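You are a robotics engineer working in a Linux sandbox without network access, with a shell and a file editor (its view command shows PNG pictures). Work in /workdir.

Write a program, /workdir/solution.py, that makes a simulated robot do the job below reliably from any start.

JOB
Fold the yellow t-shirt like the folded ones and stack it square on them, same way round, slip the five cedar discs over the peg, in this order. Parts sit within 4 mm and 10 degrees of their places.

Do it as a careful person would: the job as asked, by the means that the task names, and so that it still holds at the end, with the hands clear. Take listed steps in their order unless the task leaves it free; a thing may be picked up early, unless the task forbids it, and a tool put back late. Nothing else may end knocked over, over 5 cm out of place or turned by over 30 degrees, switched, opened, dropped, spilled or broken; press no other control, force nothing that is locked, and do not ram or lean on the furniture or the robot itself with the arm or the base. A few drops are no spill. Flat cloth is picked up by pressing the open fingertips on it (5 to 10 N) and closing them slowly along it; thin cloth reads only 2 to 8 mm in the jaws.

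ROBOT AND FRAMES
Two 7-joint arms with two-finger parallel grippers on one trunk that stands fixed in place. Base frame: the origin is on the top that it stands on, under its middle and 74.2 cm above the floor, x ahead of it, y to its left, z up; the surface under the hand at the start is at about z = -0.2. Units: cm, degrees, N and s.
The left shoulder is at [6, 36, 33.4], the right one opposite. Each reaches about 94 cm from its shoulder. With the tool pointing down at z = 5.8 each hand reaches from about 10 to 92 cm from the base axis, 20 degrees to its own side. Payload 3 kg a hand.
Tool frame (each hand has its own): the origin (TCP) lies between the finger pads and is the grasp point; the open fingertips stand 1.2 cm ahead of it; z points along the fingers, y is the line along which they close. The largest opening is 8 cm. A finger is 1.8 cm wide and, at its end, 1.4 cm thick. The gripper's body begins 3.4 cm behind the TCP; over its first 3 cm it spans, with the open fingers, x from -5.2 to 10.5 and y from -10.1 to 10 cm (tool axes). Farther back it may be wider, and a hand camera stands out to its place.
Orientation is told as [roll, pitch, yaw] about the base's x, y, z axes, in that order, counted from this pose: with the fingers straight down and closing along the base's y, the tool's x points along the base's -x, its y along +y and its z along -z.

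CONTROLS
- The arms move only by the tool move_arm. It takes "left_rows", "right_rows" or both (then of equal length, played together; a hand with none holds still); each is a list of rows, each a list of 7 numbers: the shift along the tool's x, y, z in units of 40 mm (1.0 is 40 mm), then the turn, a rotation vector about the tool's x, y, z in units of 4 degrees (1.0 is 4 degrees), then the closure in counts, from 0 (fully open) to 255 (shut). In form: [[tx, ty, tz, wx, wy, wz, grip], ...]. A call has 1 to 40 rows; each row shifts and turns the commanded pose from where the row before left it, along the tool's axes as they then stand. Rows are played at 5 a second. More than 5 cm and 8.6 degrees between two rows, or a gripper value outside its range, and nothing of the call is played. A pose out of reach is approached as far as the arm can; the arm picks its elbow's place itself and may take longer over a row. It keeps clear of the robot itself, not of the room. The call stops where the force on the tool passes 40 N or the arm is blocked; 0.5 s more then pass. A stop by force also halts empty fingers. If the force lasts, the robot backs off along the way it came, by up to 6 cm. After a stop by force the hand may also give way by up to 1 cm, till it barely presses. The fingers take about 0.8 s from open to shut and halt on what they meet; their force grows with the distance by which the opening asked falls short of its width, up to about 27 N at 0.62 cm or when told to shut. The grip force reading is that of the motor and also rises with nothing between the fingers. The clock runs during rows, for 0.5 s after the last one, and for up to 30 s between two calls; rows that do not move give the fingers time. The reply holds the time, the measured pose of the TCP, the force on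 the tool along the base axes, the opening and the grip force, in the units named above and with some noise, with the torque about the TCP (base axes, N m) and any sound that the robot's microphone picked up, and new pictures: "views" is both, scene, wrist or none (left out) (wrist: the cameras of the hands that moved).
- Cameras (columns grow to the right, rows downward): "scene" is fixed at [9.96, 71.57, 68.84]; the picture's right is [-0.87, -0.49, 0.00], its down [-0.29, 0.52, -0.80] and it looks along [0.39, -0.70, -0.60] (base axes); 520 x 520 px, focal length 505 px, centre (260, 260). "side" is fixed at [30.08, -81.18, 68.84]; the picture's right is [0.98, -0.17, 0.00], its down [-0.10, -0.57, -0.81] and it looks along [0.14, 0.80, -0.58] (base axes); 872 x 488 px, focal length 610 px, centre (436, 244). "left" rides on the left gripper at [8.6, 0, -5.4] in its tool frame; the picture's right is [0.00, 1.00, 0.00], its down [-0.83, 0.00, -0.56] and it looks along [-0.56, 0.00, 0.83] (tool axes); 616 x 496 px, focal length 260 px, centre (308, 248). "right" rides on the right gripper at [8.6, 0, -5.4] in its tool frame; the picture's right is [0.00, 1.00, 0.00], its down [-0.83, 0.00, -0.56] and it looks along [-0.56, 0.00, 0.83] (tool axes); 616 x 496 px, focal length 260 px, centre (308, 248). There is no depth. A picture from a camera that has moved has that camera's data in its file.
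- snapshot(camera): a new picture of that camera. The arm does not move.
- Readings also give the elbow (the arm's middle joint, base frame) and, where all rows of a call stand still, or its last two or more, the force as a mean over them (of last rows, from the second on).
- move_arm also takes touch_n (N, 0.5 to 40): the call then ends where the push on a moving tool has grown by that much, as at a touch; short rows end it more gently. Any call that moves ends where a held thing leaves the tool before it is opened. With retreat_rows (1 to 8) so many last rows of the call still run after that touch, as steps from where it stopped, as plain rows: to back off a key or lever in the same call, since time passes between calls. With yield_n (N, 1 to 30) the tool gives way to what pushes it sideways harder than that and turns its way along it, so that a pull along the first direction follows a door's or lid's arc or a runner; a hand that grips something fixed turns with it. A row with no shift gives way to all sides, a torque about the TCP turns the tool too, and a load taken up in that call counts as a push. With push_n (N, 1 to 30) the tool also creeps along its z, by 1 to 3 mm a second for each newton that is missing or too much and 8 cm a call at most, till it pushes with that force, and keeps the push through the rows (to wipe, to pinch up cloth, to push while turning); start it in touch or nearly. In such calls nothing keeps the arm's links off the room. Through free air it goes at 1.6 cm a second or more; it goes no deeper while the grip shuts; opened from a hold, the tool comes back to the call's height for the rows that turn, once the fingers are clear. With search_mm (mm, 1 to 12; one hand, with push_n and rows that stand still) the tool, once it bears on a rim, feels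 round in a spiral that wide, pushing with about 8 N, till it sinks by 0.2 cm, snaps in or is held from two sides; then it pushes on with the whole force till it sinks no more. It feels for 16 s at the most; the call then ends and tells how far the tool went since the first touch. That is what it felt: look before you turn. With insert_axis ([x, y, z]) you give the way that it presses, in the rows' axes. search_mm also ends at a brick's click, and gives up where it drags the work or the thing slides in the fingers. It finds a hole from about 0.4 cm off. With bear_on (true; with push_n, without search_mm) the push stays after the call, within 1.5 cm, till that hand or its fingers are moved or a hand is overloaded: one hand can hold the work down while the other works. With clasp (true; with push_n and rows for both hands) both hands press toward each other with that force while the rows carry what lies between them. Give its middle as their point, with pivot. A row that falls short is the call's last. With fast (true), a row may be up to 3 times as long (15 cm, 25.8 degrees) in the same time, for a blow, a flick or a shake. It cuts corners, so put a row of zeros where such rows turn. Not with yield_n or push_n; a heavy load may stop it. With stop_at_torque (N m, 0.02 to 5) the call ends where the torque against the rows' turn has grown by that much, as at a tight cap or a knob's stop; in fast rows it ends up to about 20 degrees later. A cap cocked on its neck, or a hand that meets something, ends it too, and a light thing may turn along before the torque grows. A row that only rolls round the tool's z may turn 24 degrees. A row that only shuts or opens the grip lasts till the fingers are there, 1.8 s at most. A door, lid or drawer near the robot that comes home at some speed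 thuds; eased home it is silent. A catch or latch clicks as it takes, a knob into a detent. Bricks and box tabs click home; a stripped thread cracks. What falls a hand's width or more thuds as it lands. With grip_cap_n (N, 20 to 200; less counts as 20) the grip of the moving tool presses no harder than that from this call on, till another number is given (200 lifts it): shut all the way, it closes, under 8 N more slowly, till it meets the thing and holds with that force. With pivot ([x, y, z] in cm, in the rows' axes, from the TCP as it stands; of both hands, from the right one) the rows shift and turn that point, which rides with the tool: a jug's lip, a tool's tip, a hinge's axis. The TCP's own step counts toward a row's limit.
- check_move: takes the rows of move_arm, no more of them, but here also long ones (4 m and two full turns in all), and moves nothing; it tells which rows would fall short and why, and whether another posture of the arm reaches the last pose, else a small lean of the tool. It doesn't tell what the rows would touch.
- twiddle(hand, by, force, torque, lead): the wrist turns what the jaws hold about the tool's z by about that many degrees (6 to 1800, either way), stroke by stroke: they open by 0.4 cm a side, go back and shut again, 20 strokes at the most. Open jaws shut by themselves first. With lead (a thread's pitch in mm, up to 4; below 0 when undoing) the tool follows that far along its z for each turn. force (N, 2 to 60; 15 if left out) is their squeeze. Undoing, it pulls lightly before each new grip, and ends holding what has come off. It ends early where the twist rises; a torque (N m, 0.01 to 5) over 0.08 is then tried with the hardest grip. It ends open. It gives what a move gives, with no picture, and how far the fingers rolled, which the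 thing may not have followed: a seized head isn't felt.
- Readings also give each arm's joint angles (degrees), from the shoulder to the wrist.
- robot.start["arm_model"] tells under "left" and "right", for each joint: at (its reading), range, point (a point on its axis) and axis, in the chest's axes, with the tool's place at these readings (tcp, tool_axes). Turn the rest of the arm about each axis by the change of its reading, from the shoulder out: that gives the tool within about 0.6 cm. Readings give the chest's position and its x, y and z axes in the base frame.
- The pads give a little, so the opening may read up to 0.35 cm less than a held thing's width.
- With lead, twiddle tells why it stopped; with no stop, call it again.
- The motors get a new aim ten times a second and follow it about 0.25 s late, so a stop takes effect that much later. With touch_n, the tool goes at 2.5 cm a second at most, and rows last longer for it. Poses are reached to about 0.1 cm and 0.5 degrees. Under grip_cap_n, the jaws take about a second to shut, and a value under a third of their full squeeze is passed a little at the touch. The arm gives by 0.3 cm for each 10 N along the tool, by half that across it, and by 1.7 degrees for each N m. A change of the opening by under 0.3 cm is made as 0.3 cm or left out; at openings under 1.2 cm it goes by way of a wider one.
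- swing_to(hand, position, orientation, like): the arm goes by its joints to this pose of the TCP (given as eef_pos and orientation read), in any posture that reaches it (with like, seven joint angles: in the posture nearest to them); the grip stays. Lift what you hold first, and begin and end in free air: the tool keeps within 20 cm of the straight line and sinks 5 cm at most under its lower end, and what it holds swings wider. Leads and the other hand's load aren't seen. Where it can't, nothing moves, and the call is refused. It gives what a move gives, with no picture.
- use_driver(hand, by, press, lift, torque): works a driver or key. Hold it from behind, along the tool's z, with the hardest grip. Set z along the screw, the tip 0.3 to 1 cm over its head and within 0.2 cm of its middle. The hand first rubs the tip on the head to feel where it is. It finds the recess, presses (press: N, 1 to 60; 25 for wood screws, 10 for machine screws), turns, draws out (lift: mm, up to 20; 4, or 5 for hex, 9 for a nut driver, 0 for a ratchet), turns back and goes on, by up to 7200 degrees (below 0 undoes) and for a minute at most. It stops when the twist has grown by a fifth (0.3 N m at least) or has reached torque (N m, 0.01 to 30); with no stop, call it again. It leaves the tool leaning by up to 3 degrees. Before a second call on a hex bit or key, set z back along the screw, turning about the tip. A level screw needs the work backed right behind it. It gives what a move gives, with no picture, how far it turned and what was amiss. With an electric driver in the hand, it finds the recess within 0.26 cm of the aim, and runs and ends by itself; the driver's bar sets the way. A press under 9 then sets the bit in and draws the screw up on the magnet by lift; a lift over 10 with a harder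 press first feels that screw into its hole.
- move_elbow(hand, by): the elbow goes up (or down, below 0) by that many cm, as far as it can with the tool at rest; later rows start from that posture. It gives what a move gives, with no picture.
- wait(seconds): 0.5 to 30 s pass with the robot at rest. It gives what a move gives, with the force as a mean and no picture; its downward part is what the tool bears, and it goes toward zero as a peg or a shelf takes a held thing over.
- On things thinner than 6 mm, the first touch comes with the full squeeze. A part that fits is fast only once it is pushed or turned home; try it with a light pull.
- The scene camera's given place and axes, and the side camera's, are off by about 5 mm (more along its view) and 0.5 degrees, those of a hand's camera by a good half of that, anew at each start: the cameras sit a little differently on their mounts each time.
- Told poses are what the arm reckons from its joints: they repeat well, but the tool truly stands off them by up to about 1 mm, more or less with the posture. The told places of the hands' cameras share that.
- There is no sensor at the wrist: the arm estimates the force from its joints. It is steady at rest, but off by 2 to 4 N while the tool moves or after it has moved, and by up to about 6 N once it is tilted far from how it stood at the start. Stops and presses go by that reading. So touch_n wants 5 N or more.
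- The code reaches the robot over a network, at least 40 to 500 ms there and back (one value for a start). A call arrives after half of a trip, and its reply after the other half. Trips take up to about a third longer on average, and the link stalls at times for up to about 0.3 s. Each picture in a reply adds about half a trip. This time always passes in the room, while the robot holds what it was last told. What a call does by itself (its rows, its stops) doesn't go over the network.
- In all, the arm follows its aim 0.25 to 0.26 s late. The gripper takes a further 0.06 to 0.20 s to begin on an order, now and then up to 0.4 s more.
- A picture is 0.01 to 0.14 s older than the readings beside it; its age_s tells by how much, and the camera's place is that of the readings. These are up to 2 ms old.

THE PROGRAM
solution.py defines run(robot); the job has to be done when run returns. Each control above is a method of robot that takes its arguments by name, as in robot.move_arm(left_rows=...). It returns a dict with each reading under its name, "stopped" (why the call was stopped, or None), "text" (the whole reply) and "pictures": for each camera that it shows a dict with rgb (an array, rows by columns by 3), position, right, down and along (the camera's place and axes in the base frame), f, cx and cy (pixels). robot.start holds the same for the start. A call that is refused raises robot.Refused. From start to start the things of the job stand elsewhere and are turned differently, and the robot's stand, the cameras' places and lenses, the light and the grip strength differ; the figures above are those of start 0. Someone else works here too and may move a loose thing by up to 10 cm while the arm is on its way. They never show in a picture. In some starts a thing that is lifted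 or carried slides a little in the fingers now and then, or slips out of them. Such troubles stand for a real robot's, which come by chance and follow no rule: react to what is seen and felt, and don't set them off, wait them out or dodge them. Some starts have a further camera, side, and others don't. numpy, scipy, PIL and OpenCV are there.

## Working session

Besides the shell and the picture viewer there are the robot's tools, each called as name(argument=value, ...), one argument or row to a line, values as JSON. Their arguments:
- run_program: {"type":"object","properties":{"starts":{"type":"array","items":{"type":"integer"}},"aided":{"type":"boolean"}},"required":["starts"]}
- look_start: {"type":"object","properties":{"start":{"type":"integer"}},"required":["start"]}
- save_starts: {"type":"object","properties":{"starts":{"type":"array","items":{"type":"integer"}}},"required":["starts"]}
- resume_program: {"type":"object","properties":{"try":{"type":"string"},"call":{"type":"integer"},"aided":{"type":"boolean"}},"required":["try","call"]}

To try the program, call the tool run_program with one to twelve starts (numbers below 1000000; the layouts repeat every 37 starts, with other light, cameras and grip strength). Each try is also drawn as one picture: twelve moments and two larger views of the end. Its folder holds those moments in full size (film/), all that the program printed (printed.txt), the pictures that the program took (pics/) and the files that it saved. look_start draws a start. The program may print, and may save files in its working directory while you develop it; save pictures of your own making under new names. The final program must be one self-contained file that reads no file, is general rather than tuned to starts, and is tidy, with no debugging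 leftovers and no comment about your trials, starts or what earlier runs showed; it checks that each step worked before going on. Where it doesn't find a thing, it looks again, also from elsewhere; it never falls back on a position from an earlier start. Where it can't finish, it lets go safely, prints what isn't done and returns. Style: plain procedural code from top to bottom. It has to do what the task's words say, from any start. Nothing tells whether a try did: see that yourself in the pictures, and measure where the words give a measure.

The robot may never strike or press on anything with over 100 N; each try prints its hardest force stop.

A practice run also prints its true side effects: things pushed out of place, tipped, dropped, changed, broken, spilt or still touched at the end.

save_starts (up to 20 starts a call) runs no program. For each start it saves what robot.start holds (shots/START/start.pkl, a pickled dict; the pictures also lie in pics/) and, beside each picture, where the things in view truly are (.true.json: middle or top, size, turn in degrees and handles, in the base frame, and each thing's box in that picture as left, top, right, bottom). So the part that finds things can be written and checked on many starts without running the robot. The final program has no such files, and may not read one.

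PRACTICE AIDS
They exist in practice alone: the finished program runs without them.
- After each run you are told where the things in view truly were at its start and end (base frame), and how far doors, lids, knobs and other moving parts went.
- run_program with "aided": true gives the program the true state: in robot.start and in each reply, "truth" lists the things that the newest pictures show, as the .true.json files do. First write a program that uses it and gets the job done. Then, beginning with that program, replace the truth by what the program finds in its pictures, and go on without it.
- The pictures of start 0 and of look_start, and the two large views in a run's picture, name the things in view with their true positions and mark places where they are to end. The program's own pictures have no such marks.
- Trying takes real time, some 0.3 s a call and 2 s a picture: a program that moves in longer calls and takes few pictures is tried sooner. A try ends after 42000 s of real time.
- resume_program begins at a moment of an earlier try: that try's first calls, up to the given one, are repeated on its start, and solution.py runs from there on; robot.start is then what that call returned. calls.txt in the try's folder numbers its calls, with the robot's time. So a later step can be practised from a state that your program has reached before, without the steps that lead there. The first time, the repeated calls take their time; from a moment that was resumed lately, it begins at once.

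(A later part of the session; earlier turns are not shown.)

```bash
cd /workdir; for s in 469 479; do echo == $s; sed -n '/FINAL fault/,$p' runs/046_start$s/log.txt | tac | sed '/FINAL fault/q' | tac | grep "find_peg\|locate\|slip_over\|went since\|grip_centred\|touch.*z 1[01]\.\|touch.*z [6-9]\." | cut -c2-7,15-100 | sed 's/  */ /g; s/remark: ..the right tool went since the first touch:/WENT/; s/, .stopped.*//' | tr '\n' ';' ; echo; done; for d in runs/04[1256]_*; do echo -n "${d: -3}:$(grep -c 'went since' $d/log.txt) "; done
```

```text
== 469
853.4 find_peg [30.55, 17.57, 8.84];856.8 find_peg [30.96, 16.88, 8.84];858.2 find_peg [30.98, 16.88, 8.84];865.0 find_peg [31.83, 18.43, 8.84];866.5 find_peg [31.9, 18.58, 8.84];866.5 ocate_peg True [31.44, 17.73, 8.84] {'centre': None, 'yaw': None, 'foot_top_z': None};873.1 find_peg [30.54, 17.55, 8.84];927.0 grip_centred True [7.98, 3.52];932.6 touch True z 11.05 [31.56, 17.83] [-0.8, 0.5, 1.7] 3.52;936.5 touch True z 11.02 [31.56, 17.86] [-0.6, 0.5, 1.7] 3.52;943.5 WENT [0.25, -0.39, -1.68]';944.9 touch True z 9.33 [31.8, 17.45] [-0.1, 1.2, 1.1] 3.46;946.3 touch True z 9.32 [31.8, 17.44] [0.1, 0.7, 1.3] 3.46;947.7 touch True z 9.31 [31.8, 17.44] [0.1, 0.8, 1.1] 3.46;950.3 slip_over_peg True [7.98, 5.56];954.9 find_peg [30.72, 17.78, 8.84];958.3 find_peg [31.21, 17.05, 8.84];959.8 find_peg [31.3, 17.01, 8.84];966.5 find_peg [32.04, 18.54, 8.84];967.9 find_peg [32.17, 18.69, 8.84];967.9 ocate_peg True [31.74, 17.85, 8.84] {'centre': None, 'yaw': None, 'foot_top_z': None};974.6 find_peg [30.8, 17.85, 8.84];1026.5 grip_centred True [7.98, 3.46];1032.1 touch True z 11.05 [31.74, 17.88] [-0.7, 0.1, 1.7] 3.46;1035.9 touch True z 11.04 [31.79, 17.9] [-1.2, 0.1, 0.9] 3.46;1052.6 WENT [-0.01, -0.6, -4.88]', 'stoppe;1055.1 slip_over_peg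 True [7.98, 5.56];1060.7 find_peg [30.77, 17.89, 8.84];1114.3 grip_centred True [7.98, 3.46];1120.1 touch True z 10.91 [31.74, 17.8] [-2.2, 1.1, 1.4] 3.46;1123.8 touch True z 10.88 [31.75, 17.79] [-1.4, 0.0, 1.9] 3.46;1129.5 WENT [-0.02, -0.07, -4.73]', 'stopp;1132.1 slip_over_peg True [7.98, 5.56];1137.8 find_peg [30.71, 18.02, 8.84];1194.7 grip_centred False [7.98, 5.35];1201.4 find_peg [30.71, 18.03, 8.84];1204.8 find_peg [31.09, 17.36, 8.84];1206.3 find_peg [31.15, 17.32, 8.84];1212.9 find_peg [31.95, 18.88, 8.84];1214.4 find_peg [32.05, 19.0, 8.84];1214.4locate_peg True [31.6, 18.16, 8.84] {'centre': None, 'yaw': None, 'foot_top_z': None};1221.0 find_peg [30.76, 18.05, 8.84];1273.0 grip_centred True [7.98, 3.46];1278.9 touch True z 10.96 [31.68, 18.16] [-1.2, 1.3, 0.1] 3.46;1282.8 touch True z 10.95 [31.68, 18.23] [-0.7, 0.8, -0.3] 3.46;1300.2 WENT [0.08, -0.11, 0.0]'] [7.98, 3.;1317.8 find_peg [31.2, 17.35, 8.84];1319.2 find_peg [31.15, 17.31, 8.84];1325.9 find_peg [31.96, 18.84, 8.84];1327.4 find_peg [32.05, 19.01, 8.84];1327.4locate_peg True [31.6, 18.16, 8.84] {'centre': None, 'yaw': None, 'foot_top_z': None};1327.4 slip_over_peg False [7.98, 7.96];1336.4 find_peg [30.71, 18.01, 8.84];1359.0 grip_centred True [7.98, 3.46];1364.9 touch True z 11.03 [31.55, 18.12] [-0.1, 0.5, 0.0] 3.46;1368.8 touch True z 11.01 [31.52, 18.16] [0.2, 0.2, 0.2] 3.46;1386.2 WENT [-0.14, 0.0, 0.0]'] [7.98, 3.4;1403.8 find_peg [31.2, 17.34, 8.84];1405.2 find_peg [31.13, 17.33, 8.84];1411.9 find_peg [31.92, 18.89, 8.84];1413.3 find_peg [32.03, 19.0, 8.84];1413.3locate_peg True [31.58, 18.16, 8.84] {'centre': None, 'yaw': None, 'foot_top_z': None};1413.3 slip_over_peg False [7.98, 7.96];1421.6 find_peg [30.74, 18.03, 8.84];1443.3 grip_centred True [7.98, 3.46];1449.0 touch True z 11.03 [31.64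, 18.11] [0.8, 0.3, 1.4] 3.46;1452.8 touch True z 11.01 [31.56, 18.16] [-0.7, 0.6, 0.1] 3.46;1470.2 WENT [0.06, -0.16, 0.0]'] [7.98, 3.;1487.9 find_peg [31.2, 17.35, 8.84];1489.4 find_peg [31.16, 17.29, 8.84];1496.0 find_peg [31.92, 18.83, 8.84];1497.5 find_peg [32.05, 19.01, 8.84];1497.5locate_peg True [31.61, 18.15, 8.84] {'centre': None, 'yaw': None, 'foot_top_z': None};1497.5 slip_over_peg False [7.98, 7.96];1505.8 find_peg [30.68, 17.99, 8.84];1528.0 grip_centred True [7.98, 3.46];1533.6 touch True z 11.03 [31.65, 18.15] [-0.6, -0.1, 1.5] 3.46;1537.6 touch True z 11.03 [31.63, 18.16] [-0.7, 0.1, 0.8] 3.46;1545.3 WENT [0.12, -0.35, -4.01]', 'stoppe;1547.7 slip_over_peg True [7.98, 5.56];1553.3 find_peg [30.81, 18.24, 8.84];1556.7 find_peg [31.16, 17.53, 8.84];1558.2 find_peg [31.24, 17.51, 8.84];1564.8 find_peg [32.04, 19.1, 8.84];1566.3 find_peg [32.11, 19.23, 8.84];1566.3locate_peg True [31.67, 18.37, 8.84] {'centre': None, 'yaw': None, 'foot_top_z': None};1572.9 find_peg [30.84, 18.21, 8.84];1628.1 grip_centred True [7.98, 3.46];1633.8 touch True z 10.93 [31.58, 18.45] [-0.7, 0.4, 0.0] 3.46;1637.6 touch True z 10.91 [31.61, 18.37] [-0.1, 0.8, 1.1] 3.46;1648.6 WENT [0.04, -0.58, -2.4]';1651.0 slip_over_peg True [7.98, 5.56];1656.7 find_peg [30.7, 18.01, 8.84];1660.1 find_peg [31.2, 17.38, 8.84];1661.5 find_peg [31.12, 17.39, 8.84];1668.2 find_peg [31.95, 18.98, 8.84];1669.6 find_peg [32.02, 19.04, 8.84];1669.6locate_peg True [31.57, 18.22, 8.84] {'centre': None, 'yaw': None, 'foot_top_z': None};1676.3 find_peg [30.74, 18.03, 8.84];
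== 479
578.9 find_peg [34.35, 10.05, 9.27];582.5 find_peg [34.48, 9.92, 9.27];589.1 find_peg [35.71, 10.38, 9.27];590.5 find_peg [35.79, 10.39, 9.27];590.5 ocate_peg True [35.13, 10.16, 9.27] {'centre': None, 'yaw': None, 'foot_top_z': None};596.2 find_peg [34.31, 10.06, 9.27];652.5 grip_centred False [7.94, 6.47];659.5 find_peg [34.35, 10.07, 9.27];708.8 grip_centred True [7.94, 3.58];714.6 touch True z 10.98 [35.17, 10.17] [0.5, 0.4, 0.3] 3.58;718.8 touch True z 10.07 [35.07, 10.13] [0.4, 0.4, -1.0] 3.58;720.2 touch True z 10.07 [35.07, 10.13] [1.3, 0.5, -0.8] 3.58;721.5 touch True z 10.07 [35.07, 10.13] [0.8, 0.5, -0.6] 3.58;722.9 touch True z 10.07 [35.07, 10.13] [1.1, 0.3, -0.5] 3.58;725.5 slip_over_peg True [7.94, 5.57];729.8 find_peg [34.32, 10.11, 9.27];784.2 grip_centred True [7.94, 3.52];790.2 touch True z 10.93 [35.11, 10.12] [0.6, 1.3, -0.8] 3.5;793.9 touch True z 10.82 [35.07, 10.21] [0.7, 0.2, -0.4] 3.48;797.7 WENT [-0.02, -0.16, -1.44]', 'stoppe;799.1 touch True z 9.33 [35.04, 9.98] [1.1, -1.5, -1.0] 3.48;800.5 touch True z 9.31 [35.05, 9.97] [0.9, -1.5, -0.8] 3.48;801.9 touch True z 9.31 [35.05, 9.96] [0.8, -1.2, -0.8] 3.48;804.5 slip_over_peg True [7.94, 5.58];808.7 find_peg [34.37, 10.25, 9.27];812.2 find_peg [34.42, 10.09, 9.27];818.7 find_peg [35.55, 10.58, 9.27];820.1 find_peg [35.71, 10.61, 9.27];820.1 ocate_peg True [35.06, 10.35, 9.27] {'centre': None, 'yaw': None, 'foot_top_z': None};825.8 find_peg [34.34, 10.27, 9.27];878.9 grip_centred True [7.94, 3.56];884.7 touch True z 11.01 [35.03, 10.37] [1.2, 0.2, 0.6] 3.56;888.2 touch True z 10.98 [35.03, 10.42] [1.7, 0.1, 0.9] 3.56;897.6 WENT [-0.05, -0.5, -4.8]';900.3 slip_over_peg True [7.94, 5.56];905.4 find_peg [34.12, 10.47, 9.27];908.9 find_peg [34.22, 10.29, 9.27];915.3 find_peg [35.47, 10.71, 9.27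];916.8 find_peg [35.54, 10.76, 9.27];916.8 ocate_peg True [34.88, 10.52, 9.27] {'centre': None, 'yaw': None, 'foot_top_z': None};922.4 find_peg [34.12, 10.45, 9.27];976.3 grip_centred True [7.94, 3.55];982.2 touch True z 10.96 [34.91, 10.47] [1.6, 0.4, 0.1] 3.55;986.1 touch True z 10.83 [34.92, 10.56] [0.7, 0.9, -0.5] 3.53;990.2 WENT [-0.08, -0.07, -0.71]', 'stoppe;991.6 touch True z 9.95 [34.81, 10.45] [0.9, -0.7, 0.4] 3.5;992.9 touch True z 9.95 [34.81, 10.45] [0.8, -0.8, 0.3] 3.5;994.2 touch True z 9.95 [34.81, 10.44] [0.6, -1.2, 0.3] 3.5;996.6 slip_over_peg True [7.94, 5.62];1000.8 find_peg [34.21, 10.69, 9.27];1004.3 find_peg [34.3, 10.54, 9.27];1010.8 find_peg [35.54, 11.01, 9.27];1012.3 find_peg [35.6, 11.04, 9.27];1012.3locate_peg True [34.95, 10.79, 9.27] {'centre': None, 'yaw': None, 'foot_top_z': None};1018.0 find_peg [34.22, 10.68, 9.27];1046.8 find_peg [34.19, 10.65, 9.27];1101.6 grip_centred True [7.94, 3.53];1107.4 touch True z 10.94 [35.0, 10.81] [0.5, 0.3, 0.6] 3.53;1111.4 touch True z 10.78 [34.95, 10.89] [1.0, 0.0, 0.6] 3.5;1119.9 WENT [-0.17, -0.65, -2.21]', 'stopp;1122.3 slip_over_peg True [7.94, 5.58];1127.5 find_peg [33.96, 10.63, 9.27];1130.9 find_peg [34.04, 10.49, 9.27];1137.5 find_peg [35.36, 10.94, 9.27];1139.0 find_peg [35.44, 10.98, 9.27];1139.0locate_peg True [34.74, 10.73, 9.27] {'centre': None, 'yaw': None, 'foot_top_z': None};1144.7 find_peg [33.96, 10.63, 9.27];
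t14:0 t24:0 421:0 428:0 431:0 436:0 441:0 442:0 443:0 444:0 445:0 446:0 421:0 442:0 447:1 448:0 449:1 450:0 451:0 452:2 453:0 454:2 455:2 456:1 457:0 458:0 459:4 460:1 461:0 462:0 463:1 464:0 465:0 466:0 467:0 468:0 462:0 469:8 470:2 471:0 472:0 473:0 474:0 475:0 476:0 477:0 478:0 479:4 
```

```bash
cd /workdir && wc -l src/*.py && cat src/6_discs.py
```

```text
  426 src/1_base.py
  302 src/2_vision.py
  103 src/3_model.py
  327 src/4_plan.py
  250 src/5_shirt.py
  219 src/6_discs.py
   16 src/7_run.py
 1643 total


# ---------------------------------------------------------------- the discs

def strain(room):
    return 1.4 * np.maximum(0, 2.5 - room) ** 2


def make_way_for(hand):
    other = OTHER[hand]
    azimuth = -100 * np.sign(MID_YAW[other])
    aside = place(other, SHOULDER[other][:2] + 34 * unit(azimuth), 36, azimuth)
    if not is_at(other, aside):
        swing(other, aside)


def locate_peg():
    """Find the peg as the right hand reckons it, from two views half a turn apart."""
    make_way_for("right")
    yaws, peg, seen = np.arange(0, 180, 15), world["peg"], []
    yaw = yaws[np.argmax(np.minimum(*[leeway("right", eye_pose("right", peg, 27, yaws + turn, 34.2)) for turn in (0, 180)]))]
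    for turn in (0, 180):
        swing("right", eye_pose("right", peg, 27, yaw + turn, 34.2))
        for _ in range(4):
            go({"right": eye_pose("right", peg, 27, yaw + turn, 34.2)}, gap=8)
            aim, peg = peg, find_peg(picture("right"), peg, 5)
            if peg is None:
                return False
            if length(peg - aim) < 0.4:
                break
        seen.append(peg)
    world["peg"] = np.mean(seen, axis=0)
    return True


def view_of(spot):
    make_way_for("right")
    return view_from_above("right", spot, 38, 0)


def loose_discs(pic, on_rim):
    for spots in [False, True] if on_rim else [False]:
        discs = [disc for disc in find_discs(pic, 2.2, spots) if length(disc - world["peg"][:2]) > 2.4
                 and length(disc - pic["position"][:2]) < 28 and sample(world["obstacles"]["pile"][0], disc) < 0]
        if discs:
            break
    return discs


def look_for_discs(everywhere):
    """Locate the peg anew if it has moved, and find the discs that lie loose round it or farther off."""
    pic = view_of(world["peg"])
    peg = find_peg(pic, world["peg"], 12)
    if peg is not None and length(peg - world["peg_from_above"]) > 0.2:
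        world["peg"] = peg
        locate_peg()
        pic = view_of(world["peg"])
        peg = find_peg(pic, world["peg"], 2)
        world["peg_from_above"] = world["peg"] if peg is None else peg
    discs = [disc + (world["peg"] - world["peg_from_above"])[:2] for disc in loose_discs(pic, everywhere)]
    around = frame_at(world["peg"][:2], heading(world["work"][1]))
    for offset in [(-5, -25), (-5, 18), (18, -24), (18, 10), (5, -50), (-16, -14)]:
        if everywhere and not discs:
            discs = loose_discs(view_of(out_of(around, offset)), True)
    return discs


def stood_off(q, by):
    """A pose shifted the way that the hand leans."""
    return q + np.r_[by * min(length(q[4:]) / 20, 1) * unit(heading(q[4:])), 0, 0, 0, 0]


def way_down(q):
    """Stops from high over a disc down to it: along the fingers, and more steeply at the end."""
    return [raised(backed(q, 13 / np.cos(np.radians(length(q[4:])))), 2.5), raised(backed(q, 1.2), 1.4), q]


def shortfall(hand, way):
    return world["robot"].check_move(**{hand + "_rows": rows_through(hand, np.array(way))})["text"]


def plan_grasp(discs, failed):
    """A hand and a pose for picking up one of the discs, with the fingers and the hand clear of all else."""
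    yaw, lean = (g.ravel() for g in np.meshgrid(np.arange(0, 360, 6), (0, 12, -12, 24, -19, -24, -28, 35, 44)))
    choices = []
    for index, disc in enumerate(discs):
        others = np.array([np.r_[other, world["table_z"] + 1.6] for other in discs if other is not disc] + [(0, 0, -50)])
        for hand in HANDS:
            poses = place(hand, disc, world["table_z"] + 1.6, yaw, lean[:, None] * unit(yaw))
            lowest = (HULL @ np.swapaxes(tool_axes(poses), -1, -2))[..., 2].min(-1) + 1.6
            crowded = np.maximum(0, DISC_RADIUS + 1 - clearance(poses, others, 5.6))
            costs = (3 * strain(leeway(hand, poses) + 0.5) + 25 * crowded ** 2 + 1000 * (lowest < 0.3)
                     + abs(lean) / 8 + 5 * (hand == "left") + 2 * index)
            for _, missed in filter(lambda grasp: grasp[0] == hand and length(grasp[1][:2] - disc) < 1.5, failed):
                costs += 15 + 60 * (length(wrap(poses[:, 3:] - missed[3:])) < 25)
            choices += [(costs[i], hand, poses[i]) for i in np.argsort(costs)[:30] if costs[i] < 250]
    for _, hand, q in sorted(choices, key=lambda choice: choice[0]):
        make_way_for(hand)
        if "no clear posture" not in shortfall(hand, way_down(stood_off(q, 1.3))[::2]):
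            return hand, q
    return None


def has_disc(hand):
    return world["gap"][hand] == 0 and reading(hand, "finger_gap") > 0.85 * DISC_HEIGHT


def come_over_disc(hand, q, top):
    """Come over a disc and look once more. Gives the pose put right (None if the disc is gone), and whether its hole shows."""
    grip([hand], [8])
    if swing(hand, way_down(q)[0]):
        pic = picture(hand)
        for on_rim in (False, True):
            for disc in find_discs(pic, top - 0.6 * on_rim, on_rim):
                if length(disc - q[:2]) < 2.4:
                    return np.r_[disc, q[2:]], not on_rim
    return None, False


def lower_to_disc(hand, q, opening):
    """Lower the fingers until they touch or are at the pose. Gives the fingertips' height over the table."""
    if go(*[{hand: stop} for stop in way_down(q)[:-1]], speed=2.5, gap=opening, touch_n=12) and touch_down(hand, q):
        go({hand: raised(pose(hand), 0.1)})
    return pose(hand)[2] - TIP - world["table_z"]


def set_disc_down(hand, spot):
    """Carry the disc to the bare spot and put it down there, level as it was picked up."""
    now = pose(hand)
    turns = np.arange(-180, 180, 15)
    poses = place(hand, spot, world["table_z"] + 3.2, now[3] + turns, length(now[4:]) * unit(heading(now[4:]) + turns))
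    q = poses[np.argmin(strain(leeway(hand, poses) - 3) + abs(poses[:, 3] - now[3]) / 100)]
    go(*[{hand: stop} for stop in way_down(now)[1::-1]], speed=16)
    if has_disc(hand) and swing(hand, raised(q, 14)) and has_disc(hand):
        go({hand: q}, speed=16)
    if has_disc(hand) and touch_down(hand, raised(pose(hand), q[2] - 2.2 - pose(hand)[2])):
        go({hand: raised(pose(hand), 0.15)})
    held = has_disc(hand)
    let_go([hand], 5.6)
    return held and length(pose(hand)[:2] - spot[:2]) < 7


def fetch_disc(hand, q, spot):
    """Pick a disc up and bring it to the bare spot. Close to the robot, the fingers take it with their front edges."""
    q = come_over_disc(hand, q, 2.2)[0]
    for short in [] if q is None else np.arange(0, 1.7, 0.15):
        if "fall short" not in shortfall(hand, way_down(stood_off(q, short))):
            if lower_to_disc(hand, stood_off(q, short), 5.6) < 1.8:
                grip([hand], [4.5, 0, 0])
            if has_disc(hand):
                return set_disc_down(hand, spot)
            let_go([hand], 5.6)
            break
    return False


def grip_centred(spot):
    """Take the disc from the bare spot, centring it in the right hand by closing twice, a quarter turn apart.

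    A disc that stands on its rim is leant over instead, so that it falls flat."""
    make_way_for("right")
    q, flat = come_over_disc("right", np.r_[spot[:2], world["table_z"] + TIP + 0.2, spot[3:]], DISC_HEIGHT)
    if q is None:
        return False
    if lower_to_disc("right", q, 6.5) < 0.6:
        grip(["right"], [4.5, 4, 0, 5])
        go({"right": pose("right") - (0, 0, 0, 90, 0, 0)}, turn=80)
        grip(["right"], [4, 0, 0])
    now, width = pose("right"), reading("right", "finger_gap")
    if has_disc("right") and flat and abs(width - 2 * DISC_RADIUS) < 0.45:
        return True
    if has_disc("right") and not flat:
        lean = 33 * unit(now[3] + 90) if width < 3.4 else 42 * unit(now[3])
        go({"right": raised(now, 2.5)}, {"right": np.r_[raised(now, 1.9)[:4], lean]}, speed=8)
    let_go(["right"], width + 1.8 if has_disc("right") else 6.5)
    return False


def slip_over_peg(spot):
    """Bring the held disc over the peg, feel it on, and let it go as far down as the hand gets."""
    peg, now = world["peg"], pose("right")
    on_top = place("right", peg, now[2] + PEG_TOP, heading(peg - SHOULDER["right"]) + 45)
    if go({"right": raised(now, PEG_TOP + 3)}, {"right": raised(on_top, 3)}, {"right": raised(on_top, 1)}):
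        for feeling in ({}, {"search_mm": 4}):
            if has_disc("right") and touch_down("right", raised(on_top, -1.2)) and pose("right")[2] > on_top[2] - 0.5:
                grip(["right"], [0] * 8, push_n=7, **feeling)
        for _ in range(3):
            if has_disc("right") and -2 < pose("right")[2] - on_top[2] < -0.5:
                touch_down("right", raised(pose("right"), peg[2] - 2.7 - pose("right")[2]))
    on_peg = has_disc("right") and pose("right")[2] < on_top[2] - 0.9 and length(pose("right")[:2] - peg[:2]) < 1.5
    if has_disc("right") and not on_peg:
        set_disc_down("right", spot)
        locate_peg()
    else:
        let_go(["right"], 5.6)
    return on_peg


def thread_discs():
    """Slip the discs over the peg, one by one. True if all are on it."""
    for name, top in (("low", BOARD_TOP), ("pile", PILE_TOP + 3.5)):
        world["obstacles"][name] = (world["obstacles"][name][0], top)
    world["peg_from_above"] = world["peg"] + (0, 0, 1)
    spot, failed, count, worked = bare_spot(world["free"]), [], 0, True
    for _ in range(3 * DISCS):
        discs = [] if worked else [disc for disc in loose_discs(view_of(spot), True) if length(disc - spot[:2]) < 12]
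        discs += [disc for disc in look_for_discs(count < DISCS and not discs) if all(length(disc - seen) > 2.5 for seen in discs)]
        if not discs:
            break
        discs.sort(key=lambda disc: length(disc - spot[:2]))
        worked = length(discs[0] - spot[:2]) < 1.5
        if not worked:
            grasp = plan_grasp(discs, failed)
            worked = grasp is not None and fetch_disc(*grasp, spot)
            if grasp is not None and not worked:
                failed.append(grasp)
        worked = worked and grip_centred(spot) and slip_over_peg(spot)
        count += worked
    return count >= DISCS and not discs
```

```bash
cd /workdir && cat src/1_base.py src/7_run.py && cat dev/mk.sh
```

```text
"""Fold the yellow t-shirt, stack it on the folded ones, then slip the five cedar discs over the peg.

Units are cm, degrees and N, in the base frame. A hand's pose is [x, y, z, yaw, lean_x, lean_y]:
the lean tells which way, and by how many degrees, the wrist stands off from straight above the fingers.
"""
import itertools

import cv2
import numpy as np
from scipy import ndimage, optimize
from scipy.spatial.transform import Rotation

# The robot.
HANDS = ("left", "right")
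OTHER = {"left": "right", "right": "left"}
SHOULDER = {"left": np.array([6.0, 36.0, 33.4]), "right": np.array([6.0, -36.0, 33.4])}
MID_YAW = {"left": -45.0, "right": 45.0}
DOWN = np.diag([-1.0, 1.0, -1.0])
CAMERA = np.array([8.6, 0.0, -5.4])
TIP = 1.2
HULL = np.array([(10.3, 2.3, -4.4), (10.3, -2.3, -4.4), (6, 0, -3.4), (3, 10, -3.4), (3, -10, -3.4), (-3, 10, -3.4),
                 (-3, -10, -3.4), (0, 5, -3.4), (0, -5, -3.4), (-5.2, 0, -3.4)])
# Its fixed parts as upright cylinders: x, y, radius, foot, top.
POSTS = [(-1, 0, 2.5, 0, 120), (0, 0, 4.5, 0, 12), (5, 36, 10, 0, 60), (5, -36, 10, 0, 60),
         (6, 36, 13, 27, 40), (6, -36, 13, 27, 40)]
POLE_LEAN = 0.08
# An arm's joints: link length, offset and twist (Denavit-Hartenberg), angle at the reading 0, and the readings' range.
JOINTS = np.array([(0, 0, 0, 0, -164, 164), (0, 0, -90, 0, -99, 99), (0, 31.6, 90, 0, -164, 164), (8.25, 0, 90, 0, 40, 174),
                   (-8.25, 38.4, -90, 0, -164, 164), (0, 0, 90, 180, -33, 179), (8.8, 20.7, 90, 180, -209, 119)])
# An elbow that is bent more than this makes the hand press unsteadily.
STEADY_ELBOW = 163
SENSE = {"left": np.array([-1, 1, -1, -1, -1, -1, -1]), "right": np.array([1, 1, 1, -1, 1, -1, 1])}
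# An arm's shape as balls: link, x, y, z, radius. The first eight are its foot and upper arm.
BALLS = np.array([(0, 0, 0, -28, 10), (0, 0, 0, -20, 7), (0, 0, 0, -12, 6.5), (0, 0, -7, 0, 6.4), (1, 0, 0, 7, 6.7), (1, 0, 0, 0, 6),
                  (1, 0, -10, 2, 6), (1, 0, -17, 0, 5.7), (2, 0, 0, -8, 6), (2, 8.25, 5.5, 0, 5.5), (3, 0, 0, 5.5, 5.5),
                  (3, -8.25, 8, 0, 5.8), (4, 0, 0, -23, 5.6), (4, 0, 5, -17, 4.3), (4, 0, 8.5, -10, 3.9), (4, 0, 8, 0, 5.2),
                  (4, 0, 0, 0, 5), (5, 8.8, 3.5, 0, 4.6), (5, 8.8, -2, 0, 4.6), (6, 0, 0, -12.7, 4.6), (6, 0, 7.3, -6.2, 4.3),
                  (6, 0, -7.3, -6.2, 4.3), (6, 0, 0, -7, 3.6), (6, 8.4, 0, -6, 3.7), (6, 0, 0, -1, 2.8)])

# The flat shirt: u runs across from its middle line, v from the hem to the collar.
HALF_SHIRT = np.array([[0, 0], [15.9, 0], [15.9, 25], [18.5, 22.5], [24.7, 29], [13.3, 37], [6.2, 40.3],
                       [5.3, 41.6], [3.5, 39.9], [0, 39.5]])
SHIRT = np.vstack([HALF_SHIRT, HALF_SHIRT[::-1] * [-1, 1]])
SHIRT_LENGTH, DOT = HALF_SHIRT[:, 1].max(), np.array([0.0, 30.0])
HEM, SLEEVE, SEAM = HALF_SHIRT[[1, 4, 5]]
# The two-handed holds that open a shirt out, from the last one back to the first.
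STEPS = ("crease", "edge", "diagonal", "sleeves")
PINCH_Z, LAY_Z, CLEAR_Z = 1.8, 2.8, 17.0
# The wider a pinch, the more layers it takes: a corner, both the front and the back, or those and the flaps under them.
CORNER_PINCH, CREASE_PINCH, WIDE_PINCH = 3.3, 4.5, 7.0
LEAST_GAP = {CORNER_PINCH: 0.08, CREASE_PINCH: 0.27, WIDE_PINCH: 0.54}
# The strip is made this much narrower than the pile, as its shoulders spread when it hangs doubled.
SPREAD = 1.8
# The knit is taut between two hands once it is drawn out by this much.
STRETCH = 1.7
PILE_TOP, NEAT = 4.8, 2.5
# A style tells for each hand: how far the elbow is swung; the wrist's outward lean at the pinch, at the top of the lay and
# at its end; its forward lean at the top and at the end; its twist at the pinch, and how that changes on the way up.
# The rows are: usual, least, most, and the scale of the cost.
STYLE = np.tile([(0, 15, 15, 15, 0, 0, 0, 0), (-90, -22, -40, -22, -40, -32, -85, -60),
                 (90, 20, 45, 20, 40, 12, 85, 60), (50, 20, 30, 20, 30, 10, 40, 30)], 2)
# A lay on the table ends with this much more forward lean, and the one on the pile has this much more outward lean.
BOW, TUCK = 17, 8
MOVE_COST = 40

# The cedar discs.
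DISCS, DISC_RADIUS, DISC_HEIGHT = 5, 1.8, 1.6
BOARD_TOP, PEG_TOP = 0.8, 9.6

# Maps of the table are indexed [x, y], with PX cells a centimetre.
PX = 5
MAP_CORNER = np.array([-15.0, -110.0])
CELLS = MAP_CORNER + np.indices((115 * PX, 185 * PX)).transpose(1, 2, 0) / PX

# The robot, its last readings, and what has been found out about the table.
world = {}


# ---------------------------------------------------------------- geometry

def unit(angle):
    return np.stack([np.cos(np.radians(angle)), np.sin(np.radians(angle))], -1)


def heading(v):
    return np.degrees(np.arctan2(v[..., 1], v[..., 0]))


def length(v):
    return np.linalg.norm(v, axis=-1)


def wrap(angle):
    return (angle + 180) % 360 - 180


def frame_at(origin, angle):
    """A plane frame is three rows: its origin and its two axes."""
    return np.array([origin, unit(angle), unit(angle + 90)])


def out_of(frame, points):
    points = np.asarray(points, float)
    return (frame[..., :1, :] if points.ndim > 1 else frame[..., 0, :]) + points @ frame[..., 1:, :]


def into(frame, points):
    return (points - frame[0]) @ frame[1:].T


def grid_of(xs, ys):
    return np.stack(np.meshgrid(xs, ys, indexing="ij"), -1)


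def resample(polygon, step):
    closed = np.vstack([polygon, polygon[:1]])
    walked = np.r_[0, np.cumsum(length(np.diff(closed, axis=0)))]
    return np.stack([np.interp(np.arange(0, walked[-1], step), walked, c) for c in closed.T], 1)


def sample(grid, points):
    cells = (np.asarray(points, float)[..., :2] - MAP_CORNER) * PX
    return ndimage.map_coordinates(grid, cells.reshape(-1, 2).T, order=1, mode="nearest").reshape(cells.shape[:-1])


def depth_in(mask):
    """The distance to a region's rim: above zero inside it, below zero outside."""
    inside, outside = (cv2.distanceTransform(m.astype(np.uint8), cv2.DIST_L2, 0) for m in (mask, ~mask))
    return np.clip(np.where(mask, inside - 0.5, 0.5 - outside) / PX, -200, 200)


def region(polygon):
    corners = np.round((polygon - MAP_CORNER)[:, ::-1] * PX * 16).astype(np.int32)
    return cv2.fillPoly(np.zeros(CELLS.shape[:2], np.uint8), [corners], 1, shift=4) > 0


# ---------------------------------------------------------------- the arms

def place(hand, xy, z, yaw, lean=(0, 0)):
    """A pose, or many, with the yaw counted within the wrist's range."""
    xy, lean = np.asarray(xy, float), np.asarray(lean, float)
    mid = heading(xy[..., :2] - SHOULDER[hand][:2]) + MID_YAW[hand]
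    return np.stack(np.broadcast_arrays(xy[..., 0], xy[..., 1], z, mid + wrap(yaw - mid), lean[..., 0], lean[..., 1]), -1)


def raised(q, by):
    return q + np.array([0, 0, by, 0, 0, 0])


def backed(q, by):
    """A pose drawn back along its fingers."""
    return q - np.r_[by * tool_axes(q)[:, 2], 0, 0, 0]


def tool_axes(q):
    rows = q.reshape(-1, 6)
    lean = Rotation.from_rotvec(rows[:, [5, 4, 3]] * [-1, 1, 0], degrees=True).as_matrix()
    yaw = Rotation.from_rotvec(rows[:, [5, 4, 3]] * [0, 0, 1], degrees=True).as_matrix()
    return (lean @ yaw @ DOWN).reshape(q.shape[:-1] + (3, 3))


def reading(hand, name):
    return world["reply"][hand + "_" + name]


def measured_axes(hand):
    return Rotation.from_euler("xyz", reading(hand, "orientation"), degrees=True).as_matrix() @ DOWN


def pose(hand):
    axes, position = measured_axes(hand), reading(hand, "eef_pos")
    lean = unit(heading(-axes[:, 2])) * np.degrees(np.arccos(np.clip(-axes[2, 2], -1, 1)))
    upright = Rotation.from_rotvec([lean[1], -lean[0], 0], degrees=True).as_matrix() @ axes
    return place(hand, position, position[2], heading(-upright[:, 0]), lean)


def is_at(hand, q):
    off = pose(hand) - q
    return length(off[:3]) < 1.2 and length(wrap(off[3:])) < 6


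def is_near(hand, q):
    return length(pose(hand) - q) < 9


def rest_pose(hand):
    return place(hand, (40, 52) if hand == "left" else (30, -66), 34, -30 if hand == "left" else 30)


def clear_of_work(hand):
    """A hand's pose, lifted over all that is on the table."""
    return raised(pose(hand), max(0, world["table_z"] + CLEAR_Z - pose(hand)[2]))


def clearance(q, points, gap):
    """How far points keep from the fingers, the palm and the camera of a hand at these poses."""
    local = (points - q[..., None, :3]) @ tool_axes(q)
    local[..., 1] = abs(local[..., 1])
    boxes = np.array([[(-0.9, gap / 2, -3.4), (0.9, gap / 2 + 1.7, TIP)], [(-4, 0, -25), (4, 10.1, -3.4)],
                      [(-5.2, 0, -25), (11, 2.5, -3.4)]])
    return np.min([length(local - np.clip(local, low, high)).min(-1) for low, high in boxes], axis=0)


def hand_room(hand, q):
    """By how many cm poses keep within the wrist's turn and the hand clear of the things on the table."""
    hull = q[..., None, :3] + HULL @ np.swapaxes(tool_axes(q), -1, -2)
    room = [(175 - abs(wrap(q[..., 3] - heading(q[..., :3] - SHOULDER[hand]) - MID_YAW[hand]))) / 4,
            2 + 3 * (hull[..., 2].min(-1) - world["table_z"] - 0.6)]
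    for depth, top in world["obstacles"].values():
        room.append(2 * np.maximum(-sample(depth, hull), hull[..., 2] - world["table_z"] - top).min(-1))
    if "peg" in world:
        room.append(2 * clearance(q, world["peg"] - np.outer([0, 2.5, 5, 7.5], (0, 0, 1)), 6) - 3)
    return np.min(room, axis=0)


def leeway(hand, q):
    """By how many cm poses keep within the arm's reach and clear of the robot and the things on the table."""
    axes = tool_axes(q)
    along = axes[..., 2]
    stem = q[..., :3] - 20.7 * along
    outward = (stem - SHOULDER[hand]) * [1, 1, 0]
    offset = outward - along * np.sum(outward * along, -1, keepdims=True)
    wrist = stem - 8.8 * offset / length(offset)[..., None]
    span = length(wrist - SHOULDER[hand])
    twist = abs(wrap(q[..., 3] - heading(outward) - MID_YAW[hand]))
    room = [70.5 - span, span - 22.5, length(outward) - 21, (158 - twist) / 4, hand_room(hand, q)]
    hull = q[..., None, :3] + HULL @ np.swapaxes(axes, -1, -2)
    for x, y, radius, foot, top in POSTS:
        parts = [(hull, 1.0), (stem[..., None, :], 5.0)] + [(wrist[..., None, :], 8.0)] * int(y != SHOULDER[hand][1])
        for points, thick in parts:
            over = abs(points[..., 2] - (foot + top) / 2) - (top - foot) / 2
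            room.append(np.maximum(np.hypot(points[..., 0] - x, points[..., 1] - y) - radius, over).min(-1) - thick)
    return np.min(room, axis=0)


def links(hand, joints):
    """The origin and the three axes of each of an arm's links. The last is the tool."""
    turns = unit(joints * SENSE[hand] + JOINTS[:, 3])[..., None]
    origin, (x, y, z) = SHOULDER[hand], np.eye(3)
    frames = np.empty(joints.shape + (4, 3))
    for i, ((reach, offset), (cos, sin)) in enumerate(zip(JOINTS[:, :2], unit(JOINTS[:, 2]))):
        y, z = cos * y + sin * z, cos * z - sin * y
        origin = origin + reach * x + offset * z
        x, y = turns[..., i, 0, :] * x + turns[..., i, 1, :] * y, turns[..., i, 0, :] * y - turns[..., i, 1, :] * x
        for row, vector in enumerate((origin, x, y, z)):
            frames[..., i, row, :] = vector
    return frames


def postures(hand, joints, path):
    """An arm's joints along a path of poses. Like the robot, it turns them as little as it can at each step."""
    goals, found = tool_axes(path), []
    for i in range(path.shape[-2]):
        for _ in range(3 if i else 10):
            frames = links(hand, joints)
            points, axes = frames[..., 0, :], frames[..., 3, :] * SENSE[hand][:, None]
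            rates = np.concatenate([np.cross(axes, points[..., 6:, :] - points) / 40, axes], -1)
            miss = np.concatenate([(path[..., i, :3] - points[..., 6, :]) / 40,
                                   np.cross(frames[..., 6, 1:, :], goals[..., i, :, :], axisb=-2).sum(-2) / 2], -1)
            step = np.degrees(rates @ np.linalg.solve(np.swapaxes(rates, -1, -2) @ rates + 0.002 * np.eye(6), miss[..., None]))[..., 0]
            joints = joints + step * 40 / np.maximum(40, length(step))[..., None]
        found.append(joints)
    return np.stack(found, -2)


def upright(hand, q, swung=0.0):
    """Joints from which an arm comes to a pose with its elbow upright, or swung aside."""
    sense, azimuth = SENSE[hand][0], heading(q[..., :3] - 20 * tool_axes(q)[..., 2] - SHOULDER[hand])
    return np.stack(np.broadcast_arrays(sense * azimuth - swung, 15, swung, 110, 0, 55, sense * (azimuth - q[..., 3])), -1)


def posture_at(hand, q, swung):
    return postures(hand, upright(hand, q, swung), q[None])[0]


def balls_of(hand, joints):
    middles = out_of(links(hand, joints)[..., BALLS[:, 0].astype(int), :, :], BALLS[:, None, 1:4])[..., 0, :]
    return np.concatenate([middles, 0 * middles[..., :1] + BALLS[:, 4:]], -1)


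def gap_between(a, b):
    """The least gap between two sets of balls (x, y, z, radius)."""
    squares = length(a[..., :3])[..., None] ** 2 + length(b[..., None, :, :3]) ** 2 - 2 * a[..., :3] @ np.swapaxes(b[..., :3], -1, -2)
    return (np.sqrt(abs(squares)) - a[..., 3:] - b[..., None, :, 3]).min((-1, -2))


def cramped(room):
    """A fault that grows as a room falls below 3 cm, and steeply near 0."""
    return sum(slope * np.maximum(0, start - room) for start, slope in ((3, 0.5), (1.3, 2.5), (0.2, 6)))


def rehearse(paths, starts):
    """Go through the hands' paths in thought. Gives faults for joint limits, reach and collisions."""
    rooms, arms = [], []
    for hand, path in paths.items():
        joints = postures(hand, starts[hand], path)
        arms.append(balls_of(hand, joints))
        x, y, z, radius = np.moveaxis(arms[-1], -1, 0)
        rooms += [np.minimum((joints - JOINTS[:, 4]) / 5, (JOINTS[:, 5] - joints) / (5, 4, 5, 2, 5, 5, 5)).min(-1),
                  3.2 - 2 * length(arms[-1][..., -1, :3] + tool_axes(path)[..., 2] - path[..., :3]),
                  (np.hypot(x + POLE_LEAN * z, y) - radius - np.interp(z, (6, 14), (6, 4.2))).min(-1),
                  gap_between(arms[-1][..., :8, :], arms[-1][..., 13:, :]) - 2.5,
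                  np.where(path[..., 2] < world["table_z"] + PINCH_Z + 0.3, (STEADY_ELBOW - joints[..., 3]) / 6, 3),
                  hand_room(hand, path) + 0.5]
    if len(arms) == 2:
        rooms.append(gap_between(*arms) - 1.5)
    return cramped(np.concatenate(np.broadcast_arrays(*rooms), -1))


# ---------------------------------------------------------------- moving

def counts(gap):
    return float(np.clip(255 * (1 - gap / 8), 0, 255))


def play(rows, **options):
    world["reply"] = world["robot"].move_arm(**{hand + "_rows": r for hand, r in rows.items()}, **options)
    return not world["reply"]["stopped"]


def rows_through(hand, path):
    position, axes, rows = np.array(reading(hand, "eef_pos")), measured_axes(hand), []
    for q, turned in zip(path, tool_axes(path)):
        step = np.r_[axes.T @ (q[:3] - position), Rotation.from_matrix(axes.T @ turned).as_rotvec(degrees=True)]
        rows.append([*map(float, step / 4), counts(world["gap"][hand])])
        position, axes = q[:3], turned
    return rows


def follow(paths, **options):
    """Play a row for each pose of the hands' paths. True if the hands arrived."""
    for first in range(0, max(map(len, paths.values())), 40):
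        parts = {hand: path[first:first + 40] for hand, path in paths.items()}
        rows = {hand: rows_through(hand, part) for hand, part in parts.items()}
        stride = max(max(length(row[:3]) / 1.22, length(row[3:6]) / 2.1) for r in rows.values() for row in r)
        if stride > 3 or not play(rows, **options, **({"fast": True} if stride > 1 else {})):
            return False
        if not all(is_at(hand, part[-1]) for hand, part in parts.items()):
            return False
    return True


def go(*stops, speed=22.0, turn=38.0, gap=None, **options):
    """Move through stops, each a dict of a pose for every moving hand. True if the hands arrived.

    Where an arm falls short on the way, it cuts that corner."""
    ways = {hand: np.array([pose(hand)] + [stop[hand] for stop in stops]) for hand in stops[0]}
    if gap is not None:
        world["gap"].update(dict.fromkeys(ways, gap))
    steps = np.diff(list(ways.values()), axis=1)
    seconds = np.maximum(length(steps[..., :3]) / speed, length(steps[..., 3:]) / turn).max(0)
    due = np.r_[0, np.cumsum(5 * seconds + 1e-6)]
    ticks = np.linspace(0, due[-1], int(np.ceil(due[-1])) + 1)[1:]
    paths = {hand: np.stack([np.interp(ticks, due, c) for c in way.T], 1) for hand, way in ways.items()}
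    for _ in range(3):
        if follow(paths, **options):
            return True
        off = sum(length((path - pose(hand)) / (1, 1, 1, 2, 2, 2)) for hand, path in paths.items())
        if world["reply"]["stopped"] or len(off) == 1:
            break
        paths = {hand: path[min(np.argmin(off) + 2, len(off) - 1):] for hand, path in paths.items()}
    return False


def swing_straight(hand, q, joints):
    robot = world["robot"]
    try:
        world["reply"] = robot.swing_to(
            hand=hand, position=q[:3].tolist(), like=joints.tolist(),
            orientation=Rotation.from_matrix(tool_axes(q) @ DOWN).as_euler("xyz", degrees=True).tolist())
    except robot.Refused:
        return False
    return is_at(hand, q)


def swing(hand, q, swung=0.0):
    """Lift a hand and bring it to a pose by the arm's joints, with the elbow upright or swung aside. True if it arrived.

    Where the direct way is barred, it swings to where it has more room and goes straight on from there."""
    if not is_at(hand, clear_of_work(hand)):
        go({hand: clear_of_work(hand)})
    roomy = np.array([44, 0.7 * SHOULDER[hand][1], 30])
    way = np.linspace(q, np.r_[roomy, q[3:]], 9)
    joints = postures(hand, upright(hand, q, swung), way)
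    if swing_straight(hand, q, joints[0]):
        return True
    go({hand: np.r_[0.75 * pose(hand)[:3] + 0.25 * roomy, pose(hand)[3:]]})
    return any(swing_straight(hand, way[i], joints[i]) for i in (0, 2, 4, 8)) and go({hand: q}, speed=15)


def bring(stop, swung=(0, 0)):
    """Lift the hands and swing them to these poses, in the order that keeps the arms farthest apart. True if they came near.

    Where one arm bars the other's way all the same, it goes back and lets that one go first."""
    if not all(is_at(hand, clear_of_work(hand)) for hand in stop):
        go({hand: clear_of_work(hand) for hand in stop})
    swung, order = dict(zip(HANDS, swung)), list(stop)
    joints = {hand: posture_at(hand, q, swung[hand]) for hand, q in stop.items()}
    if len(stop) == 2:
        left, right = (balls_of(hand, np.linspace(reading(hand, "joint angles"), joints[hand], 16)) for hand in HANDS)
        left_first, right_first = (min(gap_between(left[1:], right[i]).min(), gap_between(right[1:], left[-1 - i]).min()) for i in (0, -1))
        order = HANDS if left_first > right_first else HANDS[::-1]
    for hand in [hand for hand in order if not (is_at(hand, stop[hand]) or swing_straight(hand, stop[hand], joints[hand]))]:
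        other = OTHER[hand]
        swing(hand, stop[hand], swung[hand])
        if other in stop and not is_near(hand, stop[hand]) and is_near(other, stop[other]) and swing(other, rest_pose(other)):
            swing(hand, stop[hand], swung[hand])
            swing(other, stop[other], swung[other])
    return all(is_near(hand, q) for hand, q in stop.items())


def touch_down(hand, q):
    """Lower a hand slowly toward a pose until it touches. True if it touched."""
    go({hand: q}, speed=1.0, touch_n=6)
    return bool(world["reply"]["stopped"])


def grip(hands, gaps, **options):
    world["gap"].update(dict.fromkeys(hands, gaps[-1]))
    return play(dict.fromkeys(hands, [[0, 0, 0, 0, 0, 0, counts(gap)] for gap in gaps]), **options)


def let_go(hands, gap):
    """Open the fingers and draw them back."""
    grip(hands, [gap])
    return go({hand: backed(pose(hand), 7) for hand in hands})


# ---------------------------------------------------------------- the job

def run(robot):
    world.update(robot=robot, reply=robot.start, gap=dict.fromkeys(HANDS, 8), table_z=0.0, obstacles={}, lay_costs={},
                 moves_left=60, missed=0, creases=0, tried=[], last_tip=np.inf)
    found = survey()
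    if not found:
        print("The pile, the peg or the shirt wasn't found.")
    fault = fold_shirt() if found else np.inf
    if fault > NEAT:
        print("Not done: the shirt isn't folded and stacked squarely.")
    if not (np.isfinite(fault) and thread_discs()):
        print("Not done: not all five discs are on the peg.")
    look_from({hand: clear_of_work(hand) for hand in HANDS})
#!/bin/sh
# usage: mk.sh [extra files]   (dev build);  mk.sh final
cd /workdir
if [ "$1" = final ]; then cat src/*.py > solution.py; else cat src/*.py dev/tail.py "$@" > solution.py; fi
python3 -c "import ast;ast.parse(open('solution.py').read())" && wc -l solution.py
```

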